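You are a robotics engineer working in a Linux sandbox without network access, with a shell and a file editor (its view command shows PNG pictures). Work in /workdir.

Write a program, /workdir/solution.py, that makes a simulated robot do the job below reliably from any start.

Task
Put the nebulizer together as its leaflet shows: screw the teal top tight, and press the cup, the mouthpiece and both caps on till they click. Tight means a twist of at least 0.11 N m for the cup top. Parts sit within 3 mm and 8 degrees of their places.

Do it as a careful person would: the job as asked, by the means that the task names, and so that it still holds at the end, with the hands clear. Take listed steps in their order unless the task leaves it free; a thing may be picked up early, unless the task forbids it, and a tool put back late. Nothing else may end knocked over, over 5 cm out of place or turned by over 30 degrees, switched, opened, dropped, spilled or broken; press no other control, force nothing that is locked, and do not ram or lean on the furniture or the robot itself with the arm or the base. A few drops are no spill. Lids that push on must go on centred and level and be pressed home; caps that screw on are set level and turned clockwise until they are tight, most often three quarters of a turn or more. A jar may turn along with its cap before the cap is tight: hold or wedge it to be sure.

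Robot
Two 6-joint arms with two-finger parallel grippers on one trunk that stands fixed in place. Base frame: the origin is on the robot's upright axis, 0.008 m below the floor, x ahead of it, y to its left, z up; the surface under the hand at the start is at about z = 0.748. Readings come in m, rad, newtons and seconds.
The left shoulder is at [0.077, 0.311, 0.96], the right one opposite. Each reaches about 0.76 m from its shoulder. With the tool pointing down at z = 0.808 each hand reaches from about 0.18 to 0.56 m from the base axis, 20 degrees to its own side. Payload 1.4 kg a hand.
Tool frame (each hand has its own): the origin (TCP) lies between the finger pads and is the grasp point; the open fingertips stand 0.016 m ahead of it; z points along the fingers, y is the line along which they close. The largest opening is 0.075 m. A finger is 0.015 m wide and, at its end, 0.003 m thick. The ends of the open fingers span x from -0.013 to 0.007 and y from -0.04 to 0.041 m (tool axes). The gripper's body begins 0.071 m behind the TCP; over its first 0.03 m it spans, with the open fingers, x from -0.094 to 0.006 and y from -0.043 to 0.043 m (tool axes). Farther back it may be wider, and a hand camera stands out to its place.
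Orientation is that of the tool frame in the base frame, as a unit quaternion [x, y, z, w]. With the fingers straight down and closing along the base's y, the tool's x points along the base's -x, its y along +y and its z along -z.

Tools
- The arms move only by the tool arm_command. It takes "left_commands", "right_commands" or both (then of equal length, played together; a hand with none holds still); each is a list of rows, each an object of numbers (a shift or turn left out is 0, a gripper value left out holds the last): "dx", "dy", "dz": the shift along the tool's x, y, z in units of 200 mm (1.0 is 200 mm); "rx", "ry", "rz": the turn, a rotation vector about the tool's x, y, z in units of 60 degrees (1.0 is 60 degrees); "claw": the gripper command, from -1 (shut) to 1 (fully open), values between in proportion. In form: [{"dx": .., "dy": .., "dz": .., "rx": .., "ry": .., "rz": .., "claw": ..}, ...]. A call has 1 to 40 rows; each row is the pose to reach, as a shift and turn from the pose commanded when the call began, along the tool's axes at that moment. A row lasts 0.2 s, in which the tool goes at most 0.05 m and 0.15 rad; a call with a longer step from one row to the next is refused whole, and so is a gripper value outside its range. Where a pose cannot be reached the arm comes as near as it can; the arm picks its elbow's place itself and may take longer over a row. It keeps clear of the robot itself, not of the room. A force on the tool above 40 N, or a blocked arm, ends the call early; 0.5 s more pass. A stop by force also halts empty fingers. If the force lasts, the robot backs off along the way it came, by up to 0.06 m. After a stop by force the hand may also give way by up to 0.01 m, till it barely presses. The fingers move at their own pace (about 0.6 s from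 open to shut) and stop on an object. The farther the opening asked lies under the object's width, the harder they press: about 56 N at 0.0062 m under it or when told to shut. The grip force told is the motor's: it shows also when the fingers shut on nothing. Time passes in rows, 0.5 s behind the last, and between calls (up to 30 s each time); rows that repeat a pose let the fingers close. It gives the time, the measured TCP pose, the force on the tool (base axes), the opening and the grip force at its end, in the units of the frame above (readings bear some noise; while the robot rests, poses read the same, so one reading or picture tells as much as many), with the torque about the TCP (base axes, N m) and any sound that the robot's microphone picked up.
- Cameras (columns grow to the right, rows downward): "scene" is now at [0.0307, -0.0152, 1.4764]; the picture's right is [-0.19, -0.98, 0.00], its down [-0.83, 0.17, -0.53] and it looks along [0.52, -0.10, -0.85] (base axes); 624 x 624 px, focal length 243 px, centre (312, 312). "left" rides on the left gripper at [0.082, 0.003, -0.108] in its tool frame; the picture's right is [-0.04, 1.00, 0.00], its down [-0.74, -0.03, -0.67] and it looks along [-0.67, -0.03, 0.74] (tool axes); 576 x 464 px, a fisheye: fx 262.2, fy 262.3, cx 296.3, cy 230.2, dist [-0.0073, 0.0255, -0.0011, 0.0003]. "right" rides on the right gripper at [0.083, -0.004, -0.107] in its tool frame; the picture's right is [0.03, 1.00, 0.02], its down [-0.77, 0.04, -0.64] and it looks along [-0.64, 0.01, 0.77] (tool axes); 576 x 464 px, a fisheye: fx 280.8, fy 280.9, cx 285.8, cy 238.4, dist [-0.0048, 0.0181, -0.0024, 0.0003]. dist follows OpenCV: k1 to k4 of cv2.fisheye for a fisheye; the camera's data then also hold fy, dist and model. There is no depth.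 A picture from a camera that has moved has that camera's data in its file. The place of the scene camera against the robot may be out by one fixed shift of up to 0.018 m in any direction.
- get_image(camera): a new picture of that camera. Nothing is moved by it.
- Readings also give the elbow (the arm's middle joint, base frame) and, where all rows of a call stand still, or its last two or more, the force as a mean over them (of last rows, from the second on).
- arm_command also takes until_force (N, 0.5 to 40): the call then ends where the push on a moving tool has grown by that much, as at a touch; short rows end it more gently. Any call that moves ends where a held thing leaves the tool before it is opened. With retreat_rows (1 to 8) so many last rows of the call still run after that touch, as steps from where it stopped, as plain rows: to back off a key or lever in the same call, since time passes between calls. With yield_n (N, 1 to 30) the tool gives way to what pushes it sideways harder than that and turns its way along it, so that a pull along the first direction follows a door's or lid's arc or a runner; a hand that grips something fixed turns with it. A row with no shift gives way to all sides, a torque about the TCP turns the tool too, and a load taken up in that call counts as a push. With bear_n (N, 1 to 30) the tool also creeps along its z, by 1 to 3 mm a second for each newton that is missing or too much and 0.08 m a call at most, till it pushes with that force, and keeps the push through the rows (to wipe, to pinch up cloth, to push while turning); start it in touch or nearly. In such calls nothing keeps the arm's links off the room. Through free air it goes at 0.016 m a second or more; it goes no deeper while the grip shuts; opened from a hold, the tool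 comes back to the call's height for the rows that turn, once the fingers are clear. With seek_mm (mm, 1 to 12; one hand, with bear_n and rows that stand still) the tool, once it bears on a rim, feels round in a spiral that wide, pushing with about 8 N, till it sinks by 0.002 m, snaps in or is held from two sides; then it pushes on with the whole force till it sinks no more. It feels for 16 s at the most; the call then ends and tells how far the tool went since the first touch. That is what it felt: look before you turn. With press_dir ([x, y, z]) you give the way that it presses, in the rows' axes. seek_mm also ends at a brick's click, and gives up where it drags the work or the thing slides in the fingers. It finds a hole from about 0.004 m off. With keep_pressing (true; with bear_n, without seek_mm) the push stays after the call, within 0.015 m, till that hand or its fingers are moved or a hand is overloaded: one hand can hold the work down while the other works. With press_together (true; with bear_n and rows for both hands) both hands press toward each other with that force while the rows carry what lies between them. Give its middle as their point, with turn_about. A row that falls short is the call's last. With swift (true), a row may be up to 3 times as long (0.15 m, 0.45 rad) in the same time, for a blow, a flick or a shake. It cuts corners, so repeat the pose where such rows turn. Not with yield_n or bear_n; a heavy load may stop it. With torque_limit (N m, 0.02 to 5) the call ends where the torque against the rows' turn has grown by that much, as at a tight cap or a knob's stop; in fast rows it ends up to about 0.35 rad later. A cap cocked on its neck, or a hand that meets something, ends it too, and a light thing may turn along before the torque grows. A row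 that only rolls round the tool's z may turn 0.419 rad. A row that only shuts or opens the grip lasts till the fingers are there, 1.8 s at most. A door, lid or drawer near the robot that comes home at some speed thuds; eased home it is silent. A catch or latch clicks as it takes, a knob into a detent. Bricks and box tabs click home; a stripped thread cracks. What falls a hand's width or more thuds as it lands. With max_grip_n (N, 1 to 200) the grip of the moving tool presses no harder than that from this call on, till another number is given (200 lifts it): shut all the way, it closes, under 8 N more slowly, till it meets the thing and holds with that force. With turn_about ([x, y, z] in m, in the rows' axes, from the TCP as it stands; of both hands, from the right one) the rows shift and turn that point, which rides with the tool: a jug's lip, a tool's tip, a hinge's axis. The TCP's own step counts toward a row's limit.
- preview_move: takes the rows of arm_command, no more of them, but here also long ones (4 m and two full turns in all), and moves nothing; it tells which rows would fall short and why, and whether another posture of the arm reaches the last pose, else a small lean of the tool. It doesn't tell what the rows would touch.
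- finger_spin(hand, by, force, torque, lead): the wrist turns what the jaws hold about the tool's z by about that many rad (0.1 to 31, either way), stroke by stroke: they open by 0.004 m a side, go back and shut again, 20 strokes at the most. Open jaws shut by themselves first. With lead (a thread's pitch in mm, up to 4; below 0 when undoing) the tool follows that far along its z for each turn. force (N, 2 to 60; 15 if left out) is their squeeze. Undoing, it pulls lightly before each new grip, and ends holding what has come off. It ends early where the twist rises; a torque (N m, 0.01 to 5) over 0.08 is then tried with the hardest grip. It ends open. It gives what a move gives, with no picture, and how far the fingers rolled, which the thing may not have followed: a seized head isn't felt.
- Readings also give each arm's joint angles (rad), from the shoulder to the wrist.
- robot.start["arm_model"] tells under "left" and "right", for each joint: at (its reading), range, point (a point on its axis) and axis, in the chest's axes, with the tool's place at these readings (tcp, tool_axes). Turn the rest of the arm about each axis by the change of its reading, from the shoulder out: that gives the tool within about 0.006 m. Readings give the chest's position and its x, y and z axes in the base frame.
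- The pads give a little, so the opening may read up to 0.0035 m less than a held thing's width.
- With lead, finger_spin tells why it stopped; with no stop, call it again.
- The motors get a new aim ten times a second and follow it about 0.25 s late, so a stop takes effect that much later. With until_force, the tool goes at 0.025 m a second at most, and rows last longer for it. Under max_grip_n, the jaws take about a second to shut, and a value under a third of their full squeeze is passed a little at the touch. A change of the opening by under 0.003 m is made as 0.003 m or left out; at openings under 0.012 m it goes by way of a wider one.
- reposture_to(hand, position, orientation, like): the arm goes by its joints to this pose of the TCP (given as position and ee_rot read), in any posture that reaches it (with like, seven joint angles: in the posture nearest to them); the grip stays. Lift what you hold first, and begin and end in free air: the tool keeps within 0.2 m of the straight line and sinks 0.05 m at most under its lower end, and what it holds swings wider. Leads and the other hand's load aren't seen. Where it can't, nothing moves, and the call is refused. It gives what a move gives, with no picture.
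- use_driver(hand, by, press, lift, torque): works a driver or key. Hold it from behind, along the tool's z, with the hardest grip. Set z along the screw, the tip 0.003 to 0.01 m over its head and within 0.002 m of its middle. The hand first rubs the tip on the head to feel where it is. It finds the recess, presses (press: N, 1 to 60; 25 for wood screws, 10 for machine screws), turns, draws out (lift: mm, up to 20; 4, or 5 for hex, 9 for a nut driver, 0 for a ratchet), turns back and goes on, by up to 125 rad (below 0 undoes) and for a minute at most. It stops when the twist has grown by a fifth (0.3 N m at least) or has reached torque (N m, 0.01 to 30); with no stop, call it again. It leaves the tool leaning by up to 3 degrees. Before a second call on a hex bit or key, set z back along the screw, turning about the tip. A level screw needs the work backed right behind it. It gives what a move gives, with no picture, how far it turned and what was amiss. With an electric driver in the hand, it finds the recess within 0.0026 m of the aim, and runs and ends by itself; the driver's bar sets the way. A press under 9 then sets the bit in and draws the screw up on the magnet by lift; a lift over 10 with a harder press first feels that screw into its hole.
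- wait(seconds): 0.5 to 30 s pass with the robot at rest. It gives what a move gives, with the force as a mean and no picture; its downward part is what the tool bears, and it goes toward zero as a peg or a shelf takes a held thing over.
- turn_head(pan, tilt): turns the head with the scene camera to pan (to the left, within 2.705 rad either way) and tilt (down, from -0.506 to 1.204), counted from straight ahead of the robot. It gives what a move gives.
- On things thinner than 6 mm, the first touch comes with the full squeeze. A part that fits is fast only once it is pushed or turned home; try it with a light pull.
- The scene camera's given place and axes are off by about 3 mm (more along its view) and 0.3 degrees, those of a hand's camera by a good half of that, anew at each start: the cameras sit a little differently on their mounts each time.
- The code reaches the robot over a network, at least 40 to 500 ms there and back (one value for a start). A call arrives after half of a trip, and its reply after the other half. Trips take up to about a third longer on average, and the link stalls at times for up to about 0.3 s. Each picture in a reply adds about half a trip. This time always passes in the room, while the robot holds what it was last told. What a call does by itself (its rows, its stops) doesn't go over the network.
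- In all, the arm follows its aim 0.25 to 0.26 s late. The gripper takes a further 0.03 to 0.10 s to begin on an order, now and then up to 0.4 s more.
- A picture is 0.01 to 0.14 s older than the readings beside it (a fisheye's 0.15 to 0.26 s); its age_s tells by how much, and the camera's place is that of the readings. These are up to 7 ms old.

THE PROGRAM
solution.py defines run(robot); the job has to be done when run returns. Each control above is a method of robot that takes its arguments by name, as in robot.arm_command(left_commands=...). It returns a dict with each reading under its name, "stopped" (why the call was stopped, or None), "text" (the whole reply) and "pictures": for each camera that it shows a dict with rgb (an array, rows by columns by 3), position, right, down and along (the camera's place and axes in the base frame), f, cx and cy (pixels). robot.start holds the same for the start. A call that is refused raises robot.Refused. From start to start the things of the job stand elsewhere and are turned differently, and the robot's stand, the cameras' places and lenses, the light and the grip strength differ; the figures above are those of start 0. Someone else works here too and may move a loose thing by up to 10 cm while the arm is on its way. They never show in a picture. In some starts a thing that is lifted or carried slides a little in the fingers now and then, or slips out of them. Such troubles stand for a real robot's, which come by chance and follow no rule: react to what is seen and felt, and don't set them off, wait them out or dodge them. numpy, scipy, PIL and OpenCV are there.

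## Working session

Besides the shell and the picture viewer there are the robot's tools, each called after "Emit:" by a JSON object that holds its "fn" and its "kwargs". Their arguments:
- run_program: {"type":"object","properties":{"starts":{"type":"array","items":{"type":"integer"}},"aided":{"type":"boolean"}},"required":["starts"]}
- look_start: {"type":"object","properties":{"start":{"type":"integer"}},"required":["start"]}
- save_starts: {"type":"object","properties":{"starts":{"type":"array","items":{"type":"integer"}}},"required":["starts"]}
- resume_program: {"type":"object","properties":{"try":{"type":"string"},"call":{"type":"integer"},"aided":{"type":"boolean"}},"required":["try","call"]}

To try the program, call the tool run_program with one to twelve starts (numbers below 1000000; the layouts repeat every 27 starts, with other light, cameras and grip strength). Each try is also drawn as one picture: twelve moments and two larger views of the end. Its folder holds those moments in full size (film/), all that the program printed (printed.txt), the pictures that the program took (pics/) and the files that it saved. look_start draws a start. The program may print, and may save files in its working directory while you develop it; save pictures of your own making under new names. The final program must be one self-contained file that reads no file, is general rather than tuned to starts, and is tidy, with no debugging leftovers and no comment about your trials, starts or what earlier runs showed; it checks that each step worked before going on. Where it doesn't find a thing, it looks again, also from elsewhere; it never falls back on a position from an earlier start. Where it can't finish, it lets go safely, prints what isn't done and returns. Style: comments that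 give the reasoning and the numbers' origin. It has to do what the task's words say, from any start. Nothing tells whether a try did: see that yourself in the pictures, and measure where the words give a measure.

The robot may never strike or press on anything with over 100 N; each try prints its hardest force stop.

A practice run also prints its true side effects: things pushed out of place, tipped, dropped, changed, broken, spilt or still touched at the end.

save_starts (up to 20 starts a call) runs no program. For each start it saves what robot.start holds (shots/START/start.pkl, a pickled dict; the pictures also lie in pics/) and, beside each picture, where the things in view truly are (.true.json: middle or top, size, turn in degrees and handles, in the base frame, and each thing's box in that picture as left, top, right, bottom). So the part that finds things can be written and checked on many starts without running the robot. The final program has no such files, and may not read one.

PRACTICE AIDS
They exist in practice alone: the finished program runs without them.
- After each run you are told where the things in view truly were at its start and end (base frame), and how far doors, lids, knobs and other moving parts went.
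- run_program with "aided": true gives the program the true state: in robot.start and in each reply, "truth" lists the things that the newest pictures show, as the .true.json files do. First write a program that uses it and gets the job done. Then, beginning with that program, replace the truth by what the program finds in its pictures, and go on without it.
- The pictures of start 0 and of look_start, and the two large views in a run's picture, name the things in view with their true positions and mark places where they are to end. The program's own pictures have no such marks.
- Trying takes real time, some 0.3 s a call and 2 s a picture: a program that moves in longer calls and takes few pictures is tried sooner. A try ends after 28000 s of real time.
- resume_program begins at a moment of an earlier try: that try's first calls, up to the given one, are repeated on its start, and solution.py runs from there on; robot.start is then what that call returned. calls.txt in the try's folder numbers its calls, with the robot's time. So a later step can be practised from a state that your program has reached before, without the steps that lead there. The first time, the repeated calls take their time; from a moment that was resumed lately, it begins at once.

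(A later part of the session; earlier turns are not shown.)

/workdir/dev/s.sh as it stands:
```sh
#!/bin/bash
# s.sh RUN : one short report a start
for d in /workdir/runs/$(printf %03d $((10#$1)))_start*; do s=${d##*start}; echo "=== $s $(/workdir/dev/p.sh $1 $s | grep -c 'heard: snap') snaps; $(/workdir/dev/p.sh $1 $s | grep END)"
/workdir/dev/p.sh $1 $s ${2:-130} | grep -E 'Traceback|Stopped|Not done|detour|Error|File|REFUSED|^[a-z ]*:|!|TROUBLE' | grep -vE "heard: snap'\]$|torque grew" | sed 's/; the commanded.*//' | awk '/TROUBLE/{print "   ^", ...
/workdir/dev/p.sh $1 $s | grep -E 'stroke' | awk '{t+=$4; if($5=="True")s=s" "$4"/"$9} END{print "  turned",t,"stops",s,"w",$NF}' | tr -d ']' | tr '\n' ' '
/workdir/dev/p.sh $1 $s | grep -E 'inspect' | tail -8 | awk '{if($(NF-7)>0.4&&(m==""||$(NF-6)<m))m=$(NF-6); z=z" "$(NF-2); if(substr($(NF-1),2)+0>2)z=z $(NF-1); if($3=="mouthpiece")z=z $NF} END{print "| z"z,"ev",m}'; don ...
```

```bash
cd /workdir; cat src/c_vision.py
```

```text
# ------------------------------------------------------------------ pictures

def sample(image, pixels):
    """Bilinear samples of an image; zero outside of it."""
    count = pixels.size // 2
    rows = np.zeros((count // 256 + 1, 256, 2), np.float32)
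    rows.reshape(-1, 2)[:count] = pixels.reshape(-1, 2)
    values = cv2.remap(image, rows, None, cv2.INTER_LINEAR).reshape(rows.size // 2, -1)
    return values[:count].reshape(pixels.shape[:-1] + image.shape[2:])


class Thing:
    """A solid at a place."""

    def __init__(self, name, solid, link):
        self.name, self.solid, self.link = name, solid, link
        self.evidence = 0.0     # how well the pictures that found it showed it

    @property
    def pose(self):
        return self.link.pose

    @property
    def middle(self):
        return carry(self.pose, self.solid.middle)

    def hinge(self, give):
        """Let fits move it about its middle, with this give in the room's axes."""
        pivot = Link(shift(*self.middle), give=give)
        self.link = Link(inv(pivot.pose) @ self.pose, pivot)
        return pivot

    def fix(self):
        self.link = Link(self.pose)


class View:
    """A picture with its lens and the link of its camera."""

    def __init__(self, picture):
        self.rgb = picture["rgb"]
        self.lab = cv2.GaussianBlur(cv2.cvtColor(self.rgb.astype(np.float32) / 255, cv2.COLOR_RGB2Lab), (0, 0), 0.6)
        axes = Rotation.from_matrix(np.array([picture[k] for k in ("right", "down", "along")]).T)
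        self.told = frame(axes.as_matrix(), picture["position"])
        self.link = Link(self.told)
        self.focal = np.array([picture["f"], picture.get("fy", picture["f"])])
        self.centre = np.array([picture["cx"], picture["cy"]])
        self.dist = picture["dist"] if picture.get("model") == "fisheye" else None
        self.smooth = cv2.GaussianBlur(self.rgb.astype(np.float32), (0, 0), 1.0)
        self.grey = np.log([200.0] * 3)
        self.blockers = []
        self.free = np.zeros(self.rgb.shape[:2], np.float32)
        self.free[4:-4, 4:-4] = 1
        if self.dist is not None:
            rows, columns = np.indices(self.free.shape)
            # The fisheye's image circle ends at least 1.1 focal lengths out.
            self.free *= np.hypot(columns - self.centre[0], rows - self.centre[1]) < 1.07 * self.focal[0]

    def project(self, points):
        local = carry(inv(self.link.pose), points)
        if self.dist is None:
            return local[..., :2] / np.maximum(local[..., 2:], MM) * self.focal + self.centre
        aside = np.hypot(local[..., 0], local[..., 1]) + 1e-12
        # Past 90 degrees the lens's polynomial could fold points back into the picture.
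        angle = np.minimum(np.arctan2(aside, local[..., 2]), np.pi / 2)
        bent = angle * np.polyval(np.r_[self.dist[::-1], 1], angle * angle)
        return local[..., :2] * (bent / aside)[..., None] * self.focal + self.centre

    def shows(self, points, others=()):
        """Which points are in the picture and behind neither a hand nor one of the others."""
        seen = sample(self.free, self.project(points)) > 0.99
        eye = self.link.pose[:3, 3]
        sight = unit(points - eye)
        for other, swell in [(other, 0.3 * MM) for other in others if other.name not in TRAYS] + self.blockers:
            back = inv(other.pose)
            to_middle = other.middle - eye
            near = seen & (to_middle @ to_middle - (sight @ to_middle) ** 2 < (other.solid.radius + swell) ** 2)
            if near.any():
                seen[near] = ~other.solid.hides(carry(back, points[near]), carry(back, eye), swell)
        return seen

    def tints(self, pixels):
        """Log red/green, blue/green and brightness, against this camera's grey."""
        red, green, blue = np.moveaxis(np.log(sample(self.smooth, pixels) + 10) - self.grey, -1, 0)
        return np.stack([red - green, blue - green, (red + green + blue) / 3], -1)


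class Outline:
    """What a view should show of a thing's edges, and what it does show there."""

    STEP = 0.25     # px between samples across an edge
    HALF = 3.0      # the Lab contrast that counts as half an edge: a few times the grain

    def __init__(self, view, thing, others=()):
        self.view, self.thing = view, thing
        pose, eye = thing.pose, view.link.pose[:3, 3]
        index, rim = thing.solid.outline(carry(inv(pose), eye))
        points = carry(pose, thing.solid.points[index])
        seen = view.shows(points, [other for other in others if other.name != thing.name])
        sight = unit(points - eye)
        along = thing.solid.along[index] @ pose[:3, :3].T
        pixel = norm(points - eye, axis=1, keepdims=True) / view.focal[0]
        across = np.cross(sight, along) / pixel
        # Samples under 3 px apart tell less than one measurement each.
        weight = np.minimum(norm(across, axis=1) / 3, 1) * np.where(rim, 1, 0.4)
        outward = (thing.solid.face_a + thing.solid.face_b)[index] @ pose[:3, :3].T
        across = unit(across) * np.where((across * outward).sum(1, keepdims=True) < 0, -1, 1)
        self.share = weight[seen].sum() / (weight.sum() + 1e-9)
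        self.index, self.rim, self.weight, self.points = index[seen], rim[seen], weight[seen], points[seen]
        self.slope = (across / pixel)[seen]
        self.pixels = view.project(self.points)
        self.across = view.project((points + across * pixel)[seen]) - self.pixels
        self.along = unit(view.project((points + along / 10)[seen]) - self.pixels)

    def colours(self, offsets):
        """Lab colours at these distances (px) outside of each sample."""
        line = self.pixels[:, None] + self.across[:, None] * np.asarray(offsets)[:, None]
        return sum(sample(self.view.lab, line + k * self.along[:, None]) for k in (-1.2, 0, 1.2)) / 3

    def edges(self, reach, half=HALF):
        """Offsets up to reach px, and for each sample the strength (0 to 1)
        of the edge that peaks at each offset."""
        count = int(reach / self.STEP)
        offsets = np.arange(-count - 4, count + 5) * self.STEP
        colours = self.colours(offsets)
        contrast = norm(colours[:, 6:] - colours[:, :-6], axis=2)
        contrast = cv2.GaussianBlur(contrast, (7, 1), 1.5, borderType=cv2.BORDER_REPLICATE)
        inner = contrast[:, 1:-1]
        peak = (inner >= contrast[:, :-2]) & (inner > contrast[:, 2:])
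        # Sharpening leaves a weak echo beside a strong edge.
        peak &= inner > 0.4 * cv2.dilate(contrast, np.ones((1, 21)))[:, 1:-1]
        return offsets[4:-4], peak * inner ** 2 / (inner ** 2 + half ** 2) * (0.7 + 0.3 * inner / (inner + 15))

    def nearest(self, reach):
        """The offset and the strength of the likeliest edge at each sample."""
        offsets, strength = self.edges(reach)
        strength = strength * np.exp(-(offsets / reach) ** 2 * 2)
        return offsets[strength.argmax(1)], strength.max(1)

    def support(self):
        """How well edges back the outline: about 0.1 on a bare top, 0.6 on the thing."""
        return float(self.nearest(2.0)[1] @ self.weight / self.weight.sum()) if self.weight.sum() > 2 else 0.0

    def salience(self):
        """By how much the outline has more edges than lines 4 and 7 px beside it.
        Print and clutter have edges everywhere, and score about nothing."""
        offsets, strength = self.edges(9, self.HALF / 2)
        on, *beside = (self.weight @ (strength * np.exp(-(offsets - at) ** 2 / 2)).max(1) for at in (0, -7, -4, 4, 7))
        return (on - np.mean(beside)) / (self.weight.sum() + 2)

    def jacobian(self, links):
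        """The px that each sample moves across its edge per unit of each link's give."""
        blocks = []
        for link in links:
            sign = self.thing.link.hangs_on(link) - self.view.link.hangs_on(link)
            pose = link.pose
            lever = np.cross(self.points - pose[:3, 3], self.slope)
            blocks.append(sign * np.c_[self.slope @ pose[:3, :3], lever @ pose[:3, :3]] * link.give)
        return np.hstack(blocks)


def outlines(views, things, others):
    found = (Outline(view, thing, others) for view in views for thing in things)
    return [outline for outline in found if len(outline.points) > 2]


def snap(link, views, things, others, reach=12):
    """Move a link to where the things' outlines meet the most edges. Trying
    many moves at once avoids being caught by the nearest wrong edge."""
    lines = outlines(views, things, others)
    if not lines:
        return
    jacobian = np.vstack([line.jacobian([link]) for line in lines]) / Outline.STEP
    strength = np.vstack([line.edges(reach)[1] * line.weight[:, None] for line in lines]).astype(np.float32)
    strength = np.pad(strength, ((0, 0), (12, 12)))
    rows, last = np.arange(len(strength)), strength.shape[1] - 1
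    draws = np.random.default_rng(0)
    moves = np.zeros((1, 6))
    for spread, blur in ((1.3, 1.5), (0.4, 1.0), (0.15, 0.7), (0.06, 0.7)):
        bell = np.exp(-0.5 * (np.arange(-11, 12) * Outline.STEP / blur) ** 2)
        field = np.max([np.roll(strength, k - 11, 1) * b for k, b in enumerate(bell)], 0)
        moves = np.r_[moves, np.resize(moves, (1000, 6)) + spread * draws.normal(size=(1000, 6)) * (link.give > 0)]
        columns = np.clip(moves @ jacobian.T + last / 2 + 0.5, 0, last).astype(int)
        score = field[rows, columns].sum(1) - 0.5 * ((moves + link.moved) ** 2).sum(1)
        moves = moves[np.argsort(-score)[:12]]
    link.moved = link.moved + moves[0]


def refine(links, views, things, others, reaches=(3.0, 2.0, 1.5)):
    """Least squares of the links on the nearest edges. Returns what the edges
    alone tell about the links, as an information matrix in units of give."""
    size = 6 * len(links)
    for reach in reaches:
        information, pull = np.zeros((size, size)), -np.concatenate([link.moved for link in links])
        for line in outlines(views, things, others):
            offset, strength = line.nearest(reach)
            jacobian = line.jacobian(links)
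            weighted = jacobian.T * (line.weight * strength)
            information += weighted @ jacobian
            pull += weighted @ offset
        step = np.linalg.solve(information + np.eye(size), pull)
        for link, part in zip(links, step.reshape(-1, 6)):
            link.moved = link.moved + part
    return information


def follow(link, views, thing, others, reach=12):
    """Snap and refine a thing's link. An outline changes its form as the thing
    turns, so where it is free to turn the fit starts from several turns."""
    fits = []
    for start in [np.zeros(6)] + [2 * sign * np.eye(6)[k] for k in range(3, 6) for sign in (1, -1) if link.give[k] > 3.5 * DEG]:
        link.moved = start
        snap(link, views, [thing], others, reach)
        refine([link], views, [thing], others)
        support = sum(line.support() for line in outlines(views, [thing], others)) / len(views)
        fits.append((support - 0.003 * link.moved @ link.moved, link.moved))
    link.moved = max(fits, key=lambda fit: fit[0])[1]


def grid(centre, span, step):
    """A square of places: rows run along x, columns along y."""
    line = np.arange(-int(span / step), int(span / step) + 1) * step
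    return np.stack(np.meshgrid(centre[0] + line, centre[1] + line, indexing="ij"), -1)


def at_height(places, height):
    return np.concatenate([places, np.full(places.shape[:-1] + (1,), height)], -1)


class EdgeMap:
    """A view laid onto a level plane, as the strength of edges in 12 directions.
    There, every edge of a solid moves in proportion to the solid."""

    HIDDEN = 0.2    # what an unseen edge counts: more than clutter, less than a match

    def __init__(self, view, centre, span, level, step, others):
        self.eye, self.level, self.step = view.link.pose[:3, 3], level, step
        points = at_height(grid(centre, span, step), level)
        self.corner, self.size = points[0, 0, :2], len(points)
        coarse = points[::4, ::4]
        seen = view.shows(coarse.reshape(-1, 3), others).reshape(coarse.shape[:2]).astype(np.float32)
        seen = cv2.resize(seen, points.shape[:2]) > 0.99
        image = cv2.GaussianBlur(sample(view.lab, view.project(points)), (0, 0), 1.0)
        dx, dy = (cv2.Sobel(image, -1, *way, scale=1 / 8) for way in ((0, 1), (1, 0)))
        xx, xy, yy = (cv2.GaussianBlur((a * b).sum(2), (0, 0), 0.8) for a, b in ((dx, dx), (dx, dy), (dy, dy)))
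        double = np.arange(12, dtype=np.float32)[:, None, None] * np.float32(np.pi / 6)
        agreement = ((yy - xx) * np.cos(double) - 2 * xy * np.sin(double)) / (xx + yy + 1.0)
        self.field = np.where(seen, np.maximum(agreement, -0.3), np.float32(self.HIDDEN)).ravel()

    def score(self, solid, rest, places):
        """How well the solid's outline meets edges at each of some close places."""
        middle = np.r_[places.mean(0), 0]
        index, rim = solid.outline(carry(inv(rest), self.eye - middle))
        rays = carry(rest, solid.points[index]) + middle - self.eye
        along = solid.along[index] @ rest[:3, :3].T
        length = np.cumsum(norm(np.cross(unit(rays), along), axis=1) * np.where(rim, 1, 0.4))
        chosen = np.searchsorted(length, (np.arange(48) + 0.5) / 48 * length[-1])
        rays, along = rays[chosen], along[chosen]
        along = along - rays * along[:, 2:] / rays[:, 2:]
        cell = np.round(bearing(along.T) * 12 / np.pi).astype(int) % 12
        spread = (self.level - self.eye[2]) / rays[:, 2] / self.step
        for axis in (0, 1):
            at = ((places[:, axis, None] - middle[axis] + rays[:, axis]) * spread
                  + (self.eye[axis] - self.corner[axis]) / self.step + 0.5)
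            cell = cell * self.size + np.clip(at, 0, self.size - 1).astype(int)
        return self.field[cell].mean(1)


def likeness(tints, colour):
    """0 to 1. Shade and glare change brightness and saturation much, hue little."""
    hue = np.array(colour[:2])
    miss = tints[..., :2] - hue
    paler = miss @ unit(hue)
    strong = norm(hue)
    return np.exp(-0.5 * ((paler / (0.07 + 0.35 * strong)) ** 2
                          + np.maximum((miss ** 2).sum(-1) - paler ** 2, 0) / (0.07 + 0.12 * strong) ** 2
                          + ((tints[..., 2] - colour[2]) / 0.35) ** 2))


def search(solid, colour, rests, views, centre, span, step, others, keep=6):
    """The likeliest poses of a solid: one of the rests, shifted to near the centre."""
    level = np.mean([carry(rest, solid.middle)[2] for rest in rests])
    places = grid(centre, span, step).reshape(-1, 2)
    points = at_height(places, level)
    if colour:
        seen = np.array([view.shows(points, others) for view in views])
        alike = np.array([likeness(view.tints(view.project(points)), colour) > 0.03 for view in views])
        places = places[2 * (seen & alike).sum(0) >= np.maximum(seen.sum(0), 1)]
    if not len(places):
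        return []
    low, high = places.min(0), places.max(0)
    maps = [EdgeMap(view, (low + high) / 2, (high - low).max() / 2 + solid.radius + 0.06, level, step / 2, others)
            for view in views]
    tile = np.unique((places - low) // (30 * step), axis=0, return_inverse=True)[1].ravel()
    found = []
    for close in (places[tile == k] for k in range(tile.max() + 1)):
        for rest in rests:
            score = sum(edges.score(solid, rest, close) for edges in maps)
            for _ in range(2):
                best = close[score.argmax()]
                found.append((score.max(), shift(*best) @ rest))
                score[norm(close - best, axis=1) < 6 * step] = -9
    poses = []
    for _, pose in sorted(found, key=lambda pair: -pair[0]):
        if all(norm(carry(pose - other, solid.skin[::20]), axis=1).max() > 5 * step for other in poses):
            poses.append(pose)
            if len(poses) == keep:
                break
    return poses
```

```bash
cd /workdir; cat dev/q5.py dev/p.sh dev/all.sh dev/t8.py; dev/s.sh 18 | cut -c1-220 | head -70
```

```text
# per lowering: (drop mm / Fz) for each step
import sys,pickle,glob,re,numpy as np
free=[];rowsout=[]
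for d in sorted(glob.glob('/workdir/runs/%03d_start*'%int(sys.argv[1]))):
    log=pickle.load(open(d+'/log.pkl','rb'));name=''
    for l in open(d+'/printed.txt'):
        if ' == ' in l: name=l.split('== ')[1][:6]
        m=re.match(r'\[(\d+)\] lowered \d+ rubs (\d+) stalled (\S+)',l)
        if not m: continue
        i=j=int(m[1])
        while log[j-1][0]=='arm_command': j-=1
        s='left' if 'left_commands' in log[i][1] else 'right'
        z=np.array([log[k][2][s+'_position'][2] for k in range(j-1,i+1) if s+'_position' in log[k][2]])*1e3;F=np.array([log[k][2][s+'_contact_force'][2] for k in range(j,i+1)])[-len(z)+1:]
        dz=-np.diff(z);ok=dz[1:]>1.5;free+=list(F[:-1][ok])
        if float(m[3])>8: rowsout.append(f"{d[-2:]} {name} r{m[2]} "+' '.join('%.0f/%.0f'%p for p in zip(dz,F))[-95:])
print(np.percentile(free,[1,10,50,90,97,99,100]),len(free));print('\n'.join(rowsout))
#!/bin/bash
# p.sh RUN START : the printed text, squeezed
grep -v '^ *$' /workdir/runs/$(printf %03d $((10#$1)))_start$2/printed.txt | sed 's/  */ /g;s/\[ /[/g;s/ \]/]/g' | cut -c1-${3:-170}
cd /workdir; export OMP_NUM_THREADS=1 OPENBLAS_NUM_THREADS=1
A="009_start1 010_start27 010_start31 010_start32 010_start34 010_start36";B="010_start12 010_start21 010_start44 010_start8 010_start15"
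(python dev/$1 $A & python dev/$1 $B; wait)
exec(open('/workdir/dev/S.py').read())
d=lambda p:'NONE' if p is None else f'{p.arm.side[0]}{p.cost:.1f}/h{p.pinch[2,3]*1e3:.0f}/a{p.pitch/DEG:.0f}'
for run in sys.argv[1:]:
    B=pickle.load(open(f'/tmp/b_{run}.pkl','rb'));o=run[9:];t0=time.time();B.adopt()
    for n in KINDS:
        p=B.plan_home(n,B.things[n].pose);o+=' '+d(p)
        if p is None or p.cost>11: c,f,b=B.plan_detour(n);o+=f' (detour {c:.1f} {d(f)})'
        B.things[n].link=Link(inv(B.compressor.pose)@B.home(n),B.compressor.link)
    print(o,round(time.time()-t0),'s')
=== 54 4 snaps; END calls 566 pics 163 cpu 107
mist baffle: the mist baffle has not gone into its place < [310] bring
 !432 stopped in row 1 (right hand): the held thing left the tool
cup top: the right hand was stopped: stopped in row 1 (right hand): the held thing left the tool < [432] grip
  turned -702.77 stops  -72.88/-0.07 -3.08/-0.21 w 44.2 | z 60.1 60.3 60.9 64.2 86.2 110.4 137.2y-1 179.6 ev 0.26
=== 55 4 snaps; END calls 699 pics 196 cpu 192
air filter: the air filter has not gone into its place < [100] bring
air filter: the air filter has not gone into its place < [136] bring
filter cap: the filter cap is no longer where it was < [177] pick
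[287] detour 5.68
medicine cup: the medicine cup has not gone into its place < [382] bring
  turned -776.95 stops  -87.28/-0.1 -2.39/-0.16 w 18.9 | z 61.7 61.8 61.3 65.6 87.4 111.5 139.1y2 180.3 ev 0.32
=== 56 2 snaps; END calls 560 pics 176 cpu 694
mist baffle: the compressor is no longer where it was < [246] take_hold
[253] detour inf
mist baffle: the mist baffle cannot be taken as it seems to lie < [253] advance
cup top: the right camera cannot get a view < [319] post_watcher
cup top: the right camera cannot get a view < [323] post_watcher
cup top: the right camera cannot get a view < [326] post_watcher
[477] detour inf
mouthpiece: the mouthpiece cannot be taken as it seems to lie < [477] advance
[488] detour inf
mouthpiece: the mouthpiece cannot be taken as it seems to lie < [488] advance
[498] detour inf
mouthpiece: the mouthpiece cannot be taken as it seems to lie < [498] advance
[508] detour inf
mouthpiece: the mouthpiece cannot be taken as it seems to lie < [508] advance
[518] detour inf
mouthpiece: the mouthpiece cannot be taken as it seems to lie < [518] advance
[528] detour inf
mouthpiece: the mouthpiece cannot be taken as it seems to lie < [528] advance
[538] detour inf
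mouthpiece: the mouthpiece cannot be taken as it seems to lie < [538] advance
[548] detour inf
mouthpiece: the mouthpiece cannot be taken as it seems to lie < [548] advance
[558] detour inf
mouthpiece: the mouthpiece cannot be taken as it seems to lie < [558] advance
Stopped: the mouthpiece could not be fitted
Not done: mouthpiece, valve cap
  turned -862.1 stops  -38.68/-0.08 -2.24/-0.11 w 19.8 | z ev 
=== 57 4 snaps; END calls 628 pics 160 cpu 115
valve cap: the compressor is no longer where it was < [557] take_hold
  turned -777.5 stops  -41.1/-0.13 -3.0/-0.19 w 48.8 | z 61.2 61.1 61.8 65.5 86.9 111.1 138.0y0 180.0 ev 0.34
=== 58 4 snaps; END calls 700 pics 189 cpu 132
 !431 None ["right hand out of reach, approached as far as the arm can: row 1 (row 1: the arm can't take that pose from this postu
cup top: the right hand was stopped: out of reach < [431] settle
mouthpiece: the mouthpiece has not gone into its place < [526] bring
mouthpiece: the mouthpiece has not gone into its place < [561] bring
mouthpiece: the mouthpiece has not gone into its place < [596] bring
mouthpiece: the mouthpiece cannot be put down < [600] bring
  turned -701.73 stops  -6.68/-0.11 -2.15/-0.03 w 45.6 | z 61.4 61.5 60.8 65.0 87.6 111.3 138.4y-1 180.2 ev 0.29
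=== 59 4 snaps; END calls 669 pics 188 cpu 142
air filter: the air filter has not gone into its place < [82] bring
mist baffle: the mist baffle is no longer where it was < [294] pick
mouthpiece: the right hand is held up by something < [486] take_hold
valve cap: the valve cap is no longer where it was < [599] pick
  turned -614.9 stops  -63.65/-0.15 -1.97/-0.13 w 19.4 | z 60.7 60.8 61.2 65.4 87.0 110.8 139.0y1 179.9 ev 0.33
=== 60 4 snaps; END calls 563 pics 156 cpu 125
valve cap: the valve cap is no longer where it was < [495] pick
  turned -680.13 stops  -50.16/-0.11 -3.08/-0.11 w 19.2 | z 59.7 59.8 60.1 64.4 86.0 109.8 137.0y2 178.9 ev 0.27
=== 61 4 snaps; END calls 556 pics 163 cpu 112
  turned -657.2 stops  -4.68/-0.13 -1.59/-0.1 w 19.3 | z 60.2 60.2 60.3 64.5 85.7 110.1 137.6y3 179.0 ev 0.35
=== 62 4 snaps; END calls 522 pics 158 cpu 116
mist baffle: the left camera cannot get a view < [249] post_watcher
mist baffle: the left hand has no free way < [252] travel
cup top: the compressor is no longer where it was < [291] take_hold
valve cap: the valve cap is no longer where it was < [451] pick
  turned -781.39 stops  -33.1/-0.09 -2.35/-0.19 w 20.3 | z 60.5 60.5 60.3 64.2 85.8 109.4 136.8y2 178.3 ev 0.23
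=== 63 4 snaps; END calls 571 pics 161 cpu 134
saline vial: the saline vial is no longer where it was < [134] pick
```

```bash
cd /workdir; python dev/q5.py 18 2>&1 | cut -c1-200 | head -30; dev/p.sh 18 58 170 | grep -A12 '== mouthpiece' | head -40
```

```text
[-0.9    0.1    0.85   1.6    2.1    3.518  5.2  ] 442
54 mist b r3 -0/0 3/-0 4/0 -0/-1 -0/0 -2/1 2/0 0/-0 -0/0 1/-1 0/0 1/1
54 mouthp r0 -0/0 3/0 2/-0 2/2 1/2 1/6 1/4
55 air fi r3 2/1 3/1 0/2 -0/3 0/4 -0/3 -0/3 -0/2 -0/2 -0/2 -0/1 0/1 -0/1 -0/2 -0/0 0/1 -0/1 0/3 0/2 -1/2 1/3
55 air fi r3 5/1 -2/2 2/2 -0/1 -0/2 0/5 -0/5 -0/2 0/2 0/2 -0/1
55 medici r0 1/-0 1/0 1/0 0/-0 2/1 1/2 2/1 2/1 2/1 2/-0 2/1 3/1 2/1 2/1 2/1 0/3 0/4 0/6 0/7 0/9
55 medici r3 3/1 1/2 -0/0 -0/-0 1/1 0/-0 1/1 1/2 0/4 -0/5 0/6 0/8 -0/6
55 mouthp r0 1/1 2/1 2/0 1/2 2/1 3/1 0/2 1/3 1/4
55 valve  r0 1/0 2/1 3/1 0/3 -0/4 1/6 -0/4
56 cup to r0 -0/-0 1/1 2/1 2/1 2/2 1/0 3/1 2/1 2/1 3/2 1/1 3/2 1/2 2/0 2/1 1/4 -0/4 -0/5 0/5 0/7
57 medici r0 0/0 -0/0 4/1 1/-1 -1/-0 1/-1 0/0 0/0 2/1 4/2 4/1 3/3 0/6 -0/3 0/5 0/7 0/7
57 mist b r0 4/0 1/2 1/2 1/2 2/1 3/1 2/2 3/2 1/1 2/-0 1/1 3/2 2/2 2/2 3/1 0/2 0/2 0/3 -0/2 0/2
57 mouthp r0 -1/1 7/-0 1/0 2/1 1/-0 0/3 1/4
58 mouthp r3 2/2 -0/-2 -1/-2 1/1 0/2 0/-1 -0/0 0/1 -0/2 0/0 -1/1 0/-1
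58 mouthp r0 -0/-1 -4/-2 1/1 0/1 6/0 0/1 -0/1 1/1 1/3 0/4
58 mouthp r0 -2/0 4/1 1/0 3/1 0/1 2/2 1/4 0/4 0/5
58 mouthp r0 -0/0 0/-1 -4/-0 -0/1 4/1 3/1 0/2 0/2 1/4 0/4
58 valve  r0 5/1 0/0 -1/2 4/1 4/1 2/3 1/2 -0/-1 -0/0 0/1
59 air fi r3 0/-0 -0/-0 -0/0 1/-0 2/0 -0/0 0/0 2/-1 -0/-0 0/-0 1/-1 -2/0
59 mouthp r0 1/-0 0/1 2/0 2/1 1/1 0/0 0/1 1/2 1/2
59 mouthp r0 1/1 3/1 2/1 1/1 1/3 3/4 2/6 0/7 1/6
59 valve  r0 -0/1 4/1 1/0 5/0 2/0 1/3 1/1 0/2 -0/3
60 mouthp r0 -0/-1 2/1 2/0 0/1 -1/-0 0/-0 -0/-0 2/0 1/1 0/1 1/0 0/2
60 valve  r0 1/0 3/3 -0/1 -0/2 0/1 0/2 0/1
61 medici r0 2/1 2/0 2/0 3/0 2/1 4/1 2/2 0/6 -0/7 0/6 -0/7
61 mouthp r0 4/0 -2/0 0/1 2/1 -0/0 -0/1 3/0 1/1 1/2 1/2
61 mouthp r0 -1/1 3/1 2/1 1/1 1/0 2/1 1/4 2/4
61 valve  r0 0/1 3/1 1/1 4/1 3/2 0/5 0/4 0/6 -0/6
62 medici r0 0/-0 2/2 2/0 2/1 4/0 5/2 2/2 0/4 -0/4 0/6 0/7 -0/8
62 mouthp r0 2/0 2/0 1/1 2/0 0/1 2/4 1/4 2/4 2/8 0/7
[476] == mouthpiece ('right', 42, 39, 5.1)
[478] ms [0.28 0.] [0.7 3. 0.9] [-0.7 0.6 -0.1 0.7 0.1 1.3] E 202.2 -2.5 3.6 t2 y-70 T 201.5 -1.5 3.9 t2 y-70
[486] ms [0.16 0.] [-0. 0.3 -0.2] [-0.5 -0.6 -0.5 -1.1 0.8 2.2] E 202.8 -3.1 3.1 t3 y-68 T 201.5 -1.5 3.9 t2 y-70
[495] grip 25.5 27.08 55.4
[497] ms [0.27 0.] [0.3 0.7 0.6] [0.4 0. 0.4 0.6 0.4 1.3] E 203.1 -4.4 49.4 t3 y-67 T 203.4 -4.7 49.4 t2 y-69
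[500] ms [0.26 0.] [0.1 0.2 0.4] [0.3 0. -0.1 -0.1 -0.1 -0.1] E 203.5 -3.9 48.9 t3 y-67 T 203.4 -4.7 49.4 t2 y-69
[503] ms [0.24 0.28 0.78] [-0.3 -0.4 1.6] [-0.2 2.2 0.8] [0.4 -0. -0.3 -0.3 -1.9 -1.] E 1.5 -18.3 167.4 t1 y-2 T 1.2 -19.3 167.3 t2 y-2
[506] ms [0.24 0.3 0.78] [-0.8 -0.2 -0.1] [-0.2 0.4 0.1] [-0.4 0.1 -0. -0.7 -0.3 1.3] E -0.0 -19.0 166.1 t1 y-0 T -0.9 -20.3 166.3 t1 y-2
[510] ms [0.25 0.34 0.78] [0.9 1.8 0.1] [-0.5 -0. -0.2] [0.3 0.1 -0.2 0.1 -0.1 0.1] E -1.9 -21.6 157.7 t1 y1 T -3.1 -22.3 157.0 t1 y-1
[523] lowered 13 rubs 3 stalled 10.5 [1.69 0.7 -15.44] T -1.0 -22.4 152.8 t5 y-1
[526] ms [0.22 0.3 0.78] [-0.8 0.6 -0.9] [0. -0.1 0.3] [-0.1 -0.1 -0.6 0.5 -3.5 -1.8] E -1.1 -20.5 162.9 t5 y-1 T -1.0 -21.3 163.2 t6 y-1
mouthpiece: the mouthpiece has not gone into its place
[526] TROUBLE bring
```

```bash
cd /workdir; dev/s.sh 18 | cut -c1-220 | tail -12; dev/p.sh 18 55 170 | awk -F'[][]' '$2>=345 && $2<=410' | head -20; dev/p.sh 18 59 170 | awk -F'[][]' '$2>=440 && $2<=530' | head -30
```

```text
  turned -781.39 stops  -33.1/-0.09 -2.35/-0.19 w 20.3 | z 60.5 60.5 60.3 64.2 85.8 109.4 136.8y2 178.3 ev 0.23
=== 63 4 snaps; END calls 571 pics 161 cpu 134
saline vial: the saline vial is no longer where it was < [134] pick
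 !428 stopped in row 1 (right hand): the held thing left the tool
cup top: the right hand was stopped: stopped in row 1 (right hand): the held thing left the tool < [428] grip
  turned -662.39 stops  -22.15/-0.09 -1.27/-0.13 w 47.2 | z 60.8 60.8 60.9 65.0 87.1 111.4 138.7y0 180.9 ev 0.34
=== 64 4 snaps; END calls 499 pics 154 cpu 113
valve cap: the valve cap is no longer where it was < [433] pick
  turned -733.33 stops  -19.48/-0.09 -2.83/-0.13 w 19.2 | z 60.9 61.0 61.2 65.4 86.8 111.4 138.2y0 179.8 ev 0.29
=== 66 4 snaps; END calls 600 pics 165 cpu 127
mist baffle: the left camera cannot get a view < [307] post_watcher
  turned -686.85 stops  -30.49/-0.1 -3.59/-0.1 w 21.4 | z 61.0 61.7 61.0 65.4 87.1 111.3 137.8y-1 179.8 ev 0.27
[345] grip 36.3 38.03 53.7
[347] ms [0.56 0.77] [0.3 -0.3 -0.3] [0.6 -0. 0.7 0.6 1.2 0.] E 62.1 -211.8 37.0 t91 y50 T 62.6 -212.0 35.1 t91 y-41
[350] ms [0.56 0.78] [0.1 -0. -0.2] [0.1 -0. -0. 0.1 0.3 0.] E 62.1 -211.8 37.0 t91 y48 T 62.6 -212.0 36.2 t91 y-41
[354] ms [0.24 0.38 0.76] [-0.2 1.2 -0.5] [-0.1 1. -0.6] [0.1 -0.2 -4. -0.5 0.8 0.] E -1.7 -2.1 108.5 t1 y120 T -1.8 -2.1 108.7 t1 y-74
[358] ms [0.37 0.42 0.77] [0.2 0.3 0.1] [-0. 0.1 0.1] [0.2 0. 0.1 -0.1 0.3 0.] E -1.7 0.1 93.9 t1 y120 T -1.6 0.3 94.0 t1 y-74
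[365] ms [0.23 0.42 0.76] [0.2 -0. 0.1] [0. 0.1 0.] [0.3 -0.1 -0.3 0.1 0.9 0.] E -1.1 0.9 84.8 t2 y120 T -0.7 0.7 85.6 t1 y-75
[379] lowered 14 rubs 3 stalled 10.22 [-0.32 -0.09 -11.13] T -0.7 0.7 78.2 t2 y-75
[382] ms [0.31 0.34 0.76] [0.1 0.1 -0.3] [0.1 0.1 0.4] [0. 0.2 0.8 0.1 -2.5 0.] E -0.4 -0.5 76.8 t2 y120 T -0.3 -0.3 76.1 t1 y-75
[382] TROUBLE bring
[389] ms [0.27 0.76] [-0.6 -0.6 1.4] [-0.4 -0.1 -0.3 0.1 0.1 0.] E 3.5 -3.6 115.8 t1 y120 T 3.3 -3.4 116.1 t2 y-75
[392] ms [0.25 0.29 0.72] [-0.6 0.6 -0.2] [-0.4 -0.6 0.1] [0. 0.1 -0.4 -0.3 1.5 0.] E -2.2 -0.7 114.7 t1 y120 T -2.6 -0.1 115.1 t1 y-75
[396] ms [0.38 0.36 0.71] [0.3 -0.2 -0.1] [-0.1 0. 0.1] [-0.2 -0.1 0.2 -0.1 -0.4 0.] E -0.7 -0.2 94.6 t1 y120 T -0.7 0.7 94.0 t1 y-75
[401] ms [0.26 0.36 0.73] [-0.3 -0.5 -0.1] [-0. 0. -0.] [-0. -0. 0. 0.2 -0.8 0.] E 0.2 0.1 86.1 t1 y120 T 0.3 1.0 85.6 t1 y-75
[440] stroke 44.72 -98.92 False T [0.0, 0.09, 0.05] F [-0.9 -0.6 0.1] w 19.0
[441] opened [1.03 0.36 -2.2 -0.43 0.39 -0.23]
[442] swung [-3.02 -0.26 -3.87 0.52 -0.15 -0.11]
[443] ms [0.5 0.82] [-0.1 -0.3 -0.2] [-0. 0. 0. -0. -0. 0.] E -0.2 0.2 112.6 t0 y120 T -0.2 0.2 112.9 t0 y-33
[445] grip 19.0 20.23 25.4
[446] stroke 44.86 -99.15 False T [0.13, 0.12, 0.05] F [2. 0.2 -0.7] w 19.0
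[447] opened [-0.51 -1.04 -3.57 -0.56 0.36 -0.28]
[448] swung [-2.71 1.32 -3.05 0.79 -0.06 -0.05]
[449] ms [0.53 0.83] [-0.5 -0.8 -0.1] [-0. -0. 0. -0. -0.1 0.] E -0.2 0.2 111.8 t0 y120 T -0.2 0.2 111.9 t0 y-132
[452] grip 19.4 20.23 26.7
[453] stroke 44.94 -63.65 True T [0.08, 0.1, -0.15] F [3.7 2. 3.7] w 19.0
[454] opened [0.19 -0.51 0.24 -0. -0. -0.]
[455] swung [-3.1 1.04 -3.04 0.88 -0.09 -0.35]
[456] ms [0.51 0.83] [-0.1 -0.2 0.3] [0. 0. -0. 0. -0. 0.] E -0.2 0.2 111.2 t0 y120 T -0.2 0.2 110.8 t0 y165
[458] grip 19.4 20.23 26.5
[459] stroke 45.14 -1.97 True T [0.16, 0.03, -0.13] F [-4.6 -2.4 -2.8] w 19.4
[463] ms [0.48 0.81] [1.8 1.2 0.2] [0.1 -0. 0.5 -0.1 0. 0.] E -0.1 0.2 111.7 t0 y120 T -0.2 0.2 110.8 t0 y163
[463] == mouthpiece ('right', -70, 9, 9.6)
[466] ms [0.44 0.] [1.4 5.3 -0.7] [-0. 0.9 0. -0.2 -1.2 -0.4] E 157.0 24.3 -6.3 t90 y112 T 156.9 20.3 -7.4 t90 y-87
[479] ms [0.38 0.] [-2.4 -0. 0.2] [-0.3 -0.1 -0.1 -0.5 -0.6 -0.3] E 157.1 24.0 -6.4 t91 y-172 T 156.9 20.3 -7.4 t90 y-87
[486] TROUBLE take_hold
[489] == mouthpiece ('right', -63, 7, 9.2)
[491] ms [0.15 0.] [0.1 5. 6.2] [1.7 0.9 -0.1 -0.4 0.4 1.4] E 157.2 25.1 -6.5 t91 y164 T 156.8 13.0 -7.4 t90 y-88
[505] ms [0.32 0.] [-1.1 5.4 -3.2] [2.7 -1.1 -0. 0.4 -0.4 5.5] E 158.4 27.9 -6.6 t91 y-164 T 155.9 18.2 -7.4 t90 y-81
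[514] grip 25.5 26.97 53.6
[516] ms [0.4 0.] [3.1 0.9 -0.4] [-0.4 0.1 -1.3 -1.1 0.2 2.2] E 159.2 8.7 22.7 t90 y101 T 159.7 -1.5 21.7 t90 y99
[519] ms [0.4 0.] [0. 0.1 0.3] [-0. -0.1 -0.1 0. -0. -0.1] E 159.3 8.8 22.5 t90 y100 T 159.7 -1.5 21.7 t90 y100
[522] ms [0.44 0.32 0.8] [4.9 -1. 1.9] [-0.7 0.4 -0.9] [0.2 0. 0.3 0.3 -0. -0.8] E -0.3 -19.1 190.4 t2 y14 T 0.5 -19.5 189.9 t2 y15
[526] ms [0.4 0.33 0.81] [-0.9 -0. 0.2] [0.3 0.3 -0.1] [-0.1 -0. 0. -0. 0.2 -0.1] E 5.6 -20.6 166.6 t0 y15 T 5.7 -20.7 167.0 t1 y16
[530] ms [0.37 0.31 0.81] [0.4 0. 0.1] [0.2 0.1 -0.1] [-0. -0. 0. 0.1 -0. -0.1] E 5.9 -19.9 159.5 t0 y15 T 6.7 -19.6 159.8 t1 y16
```

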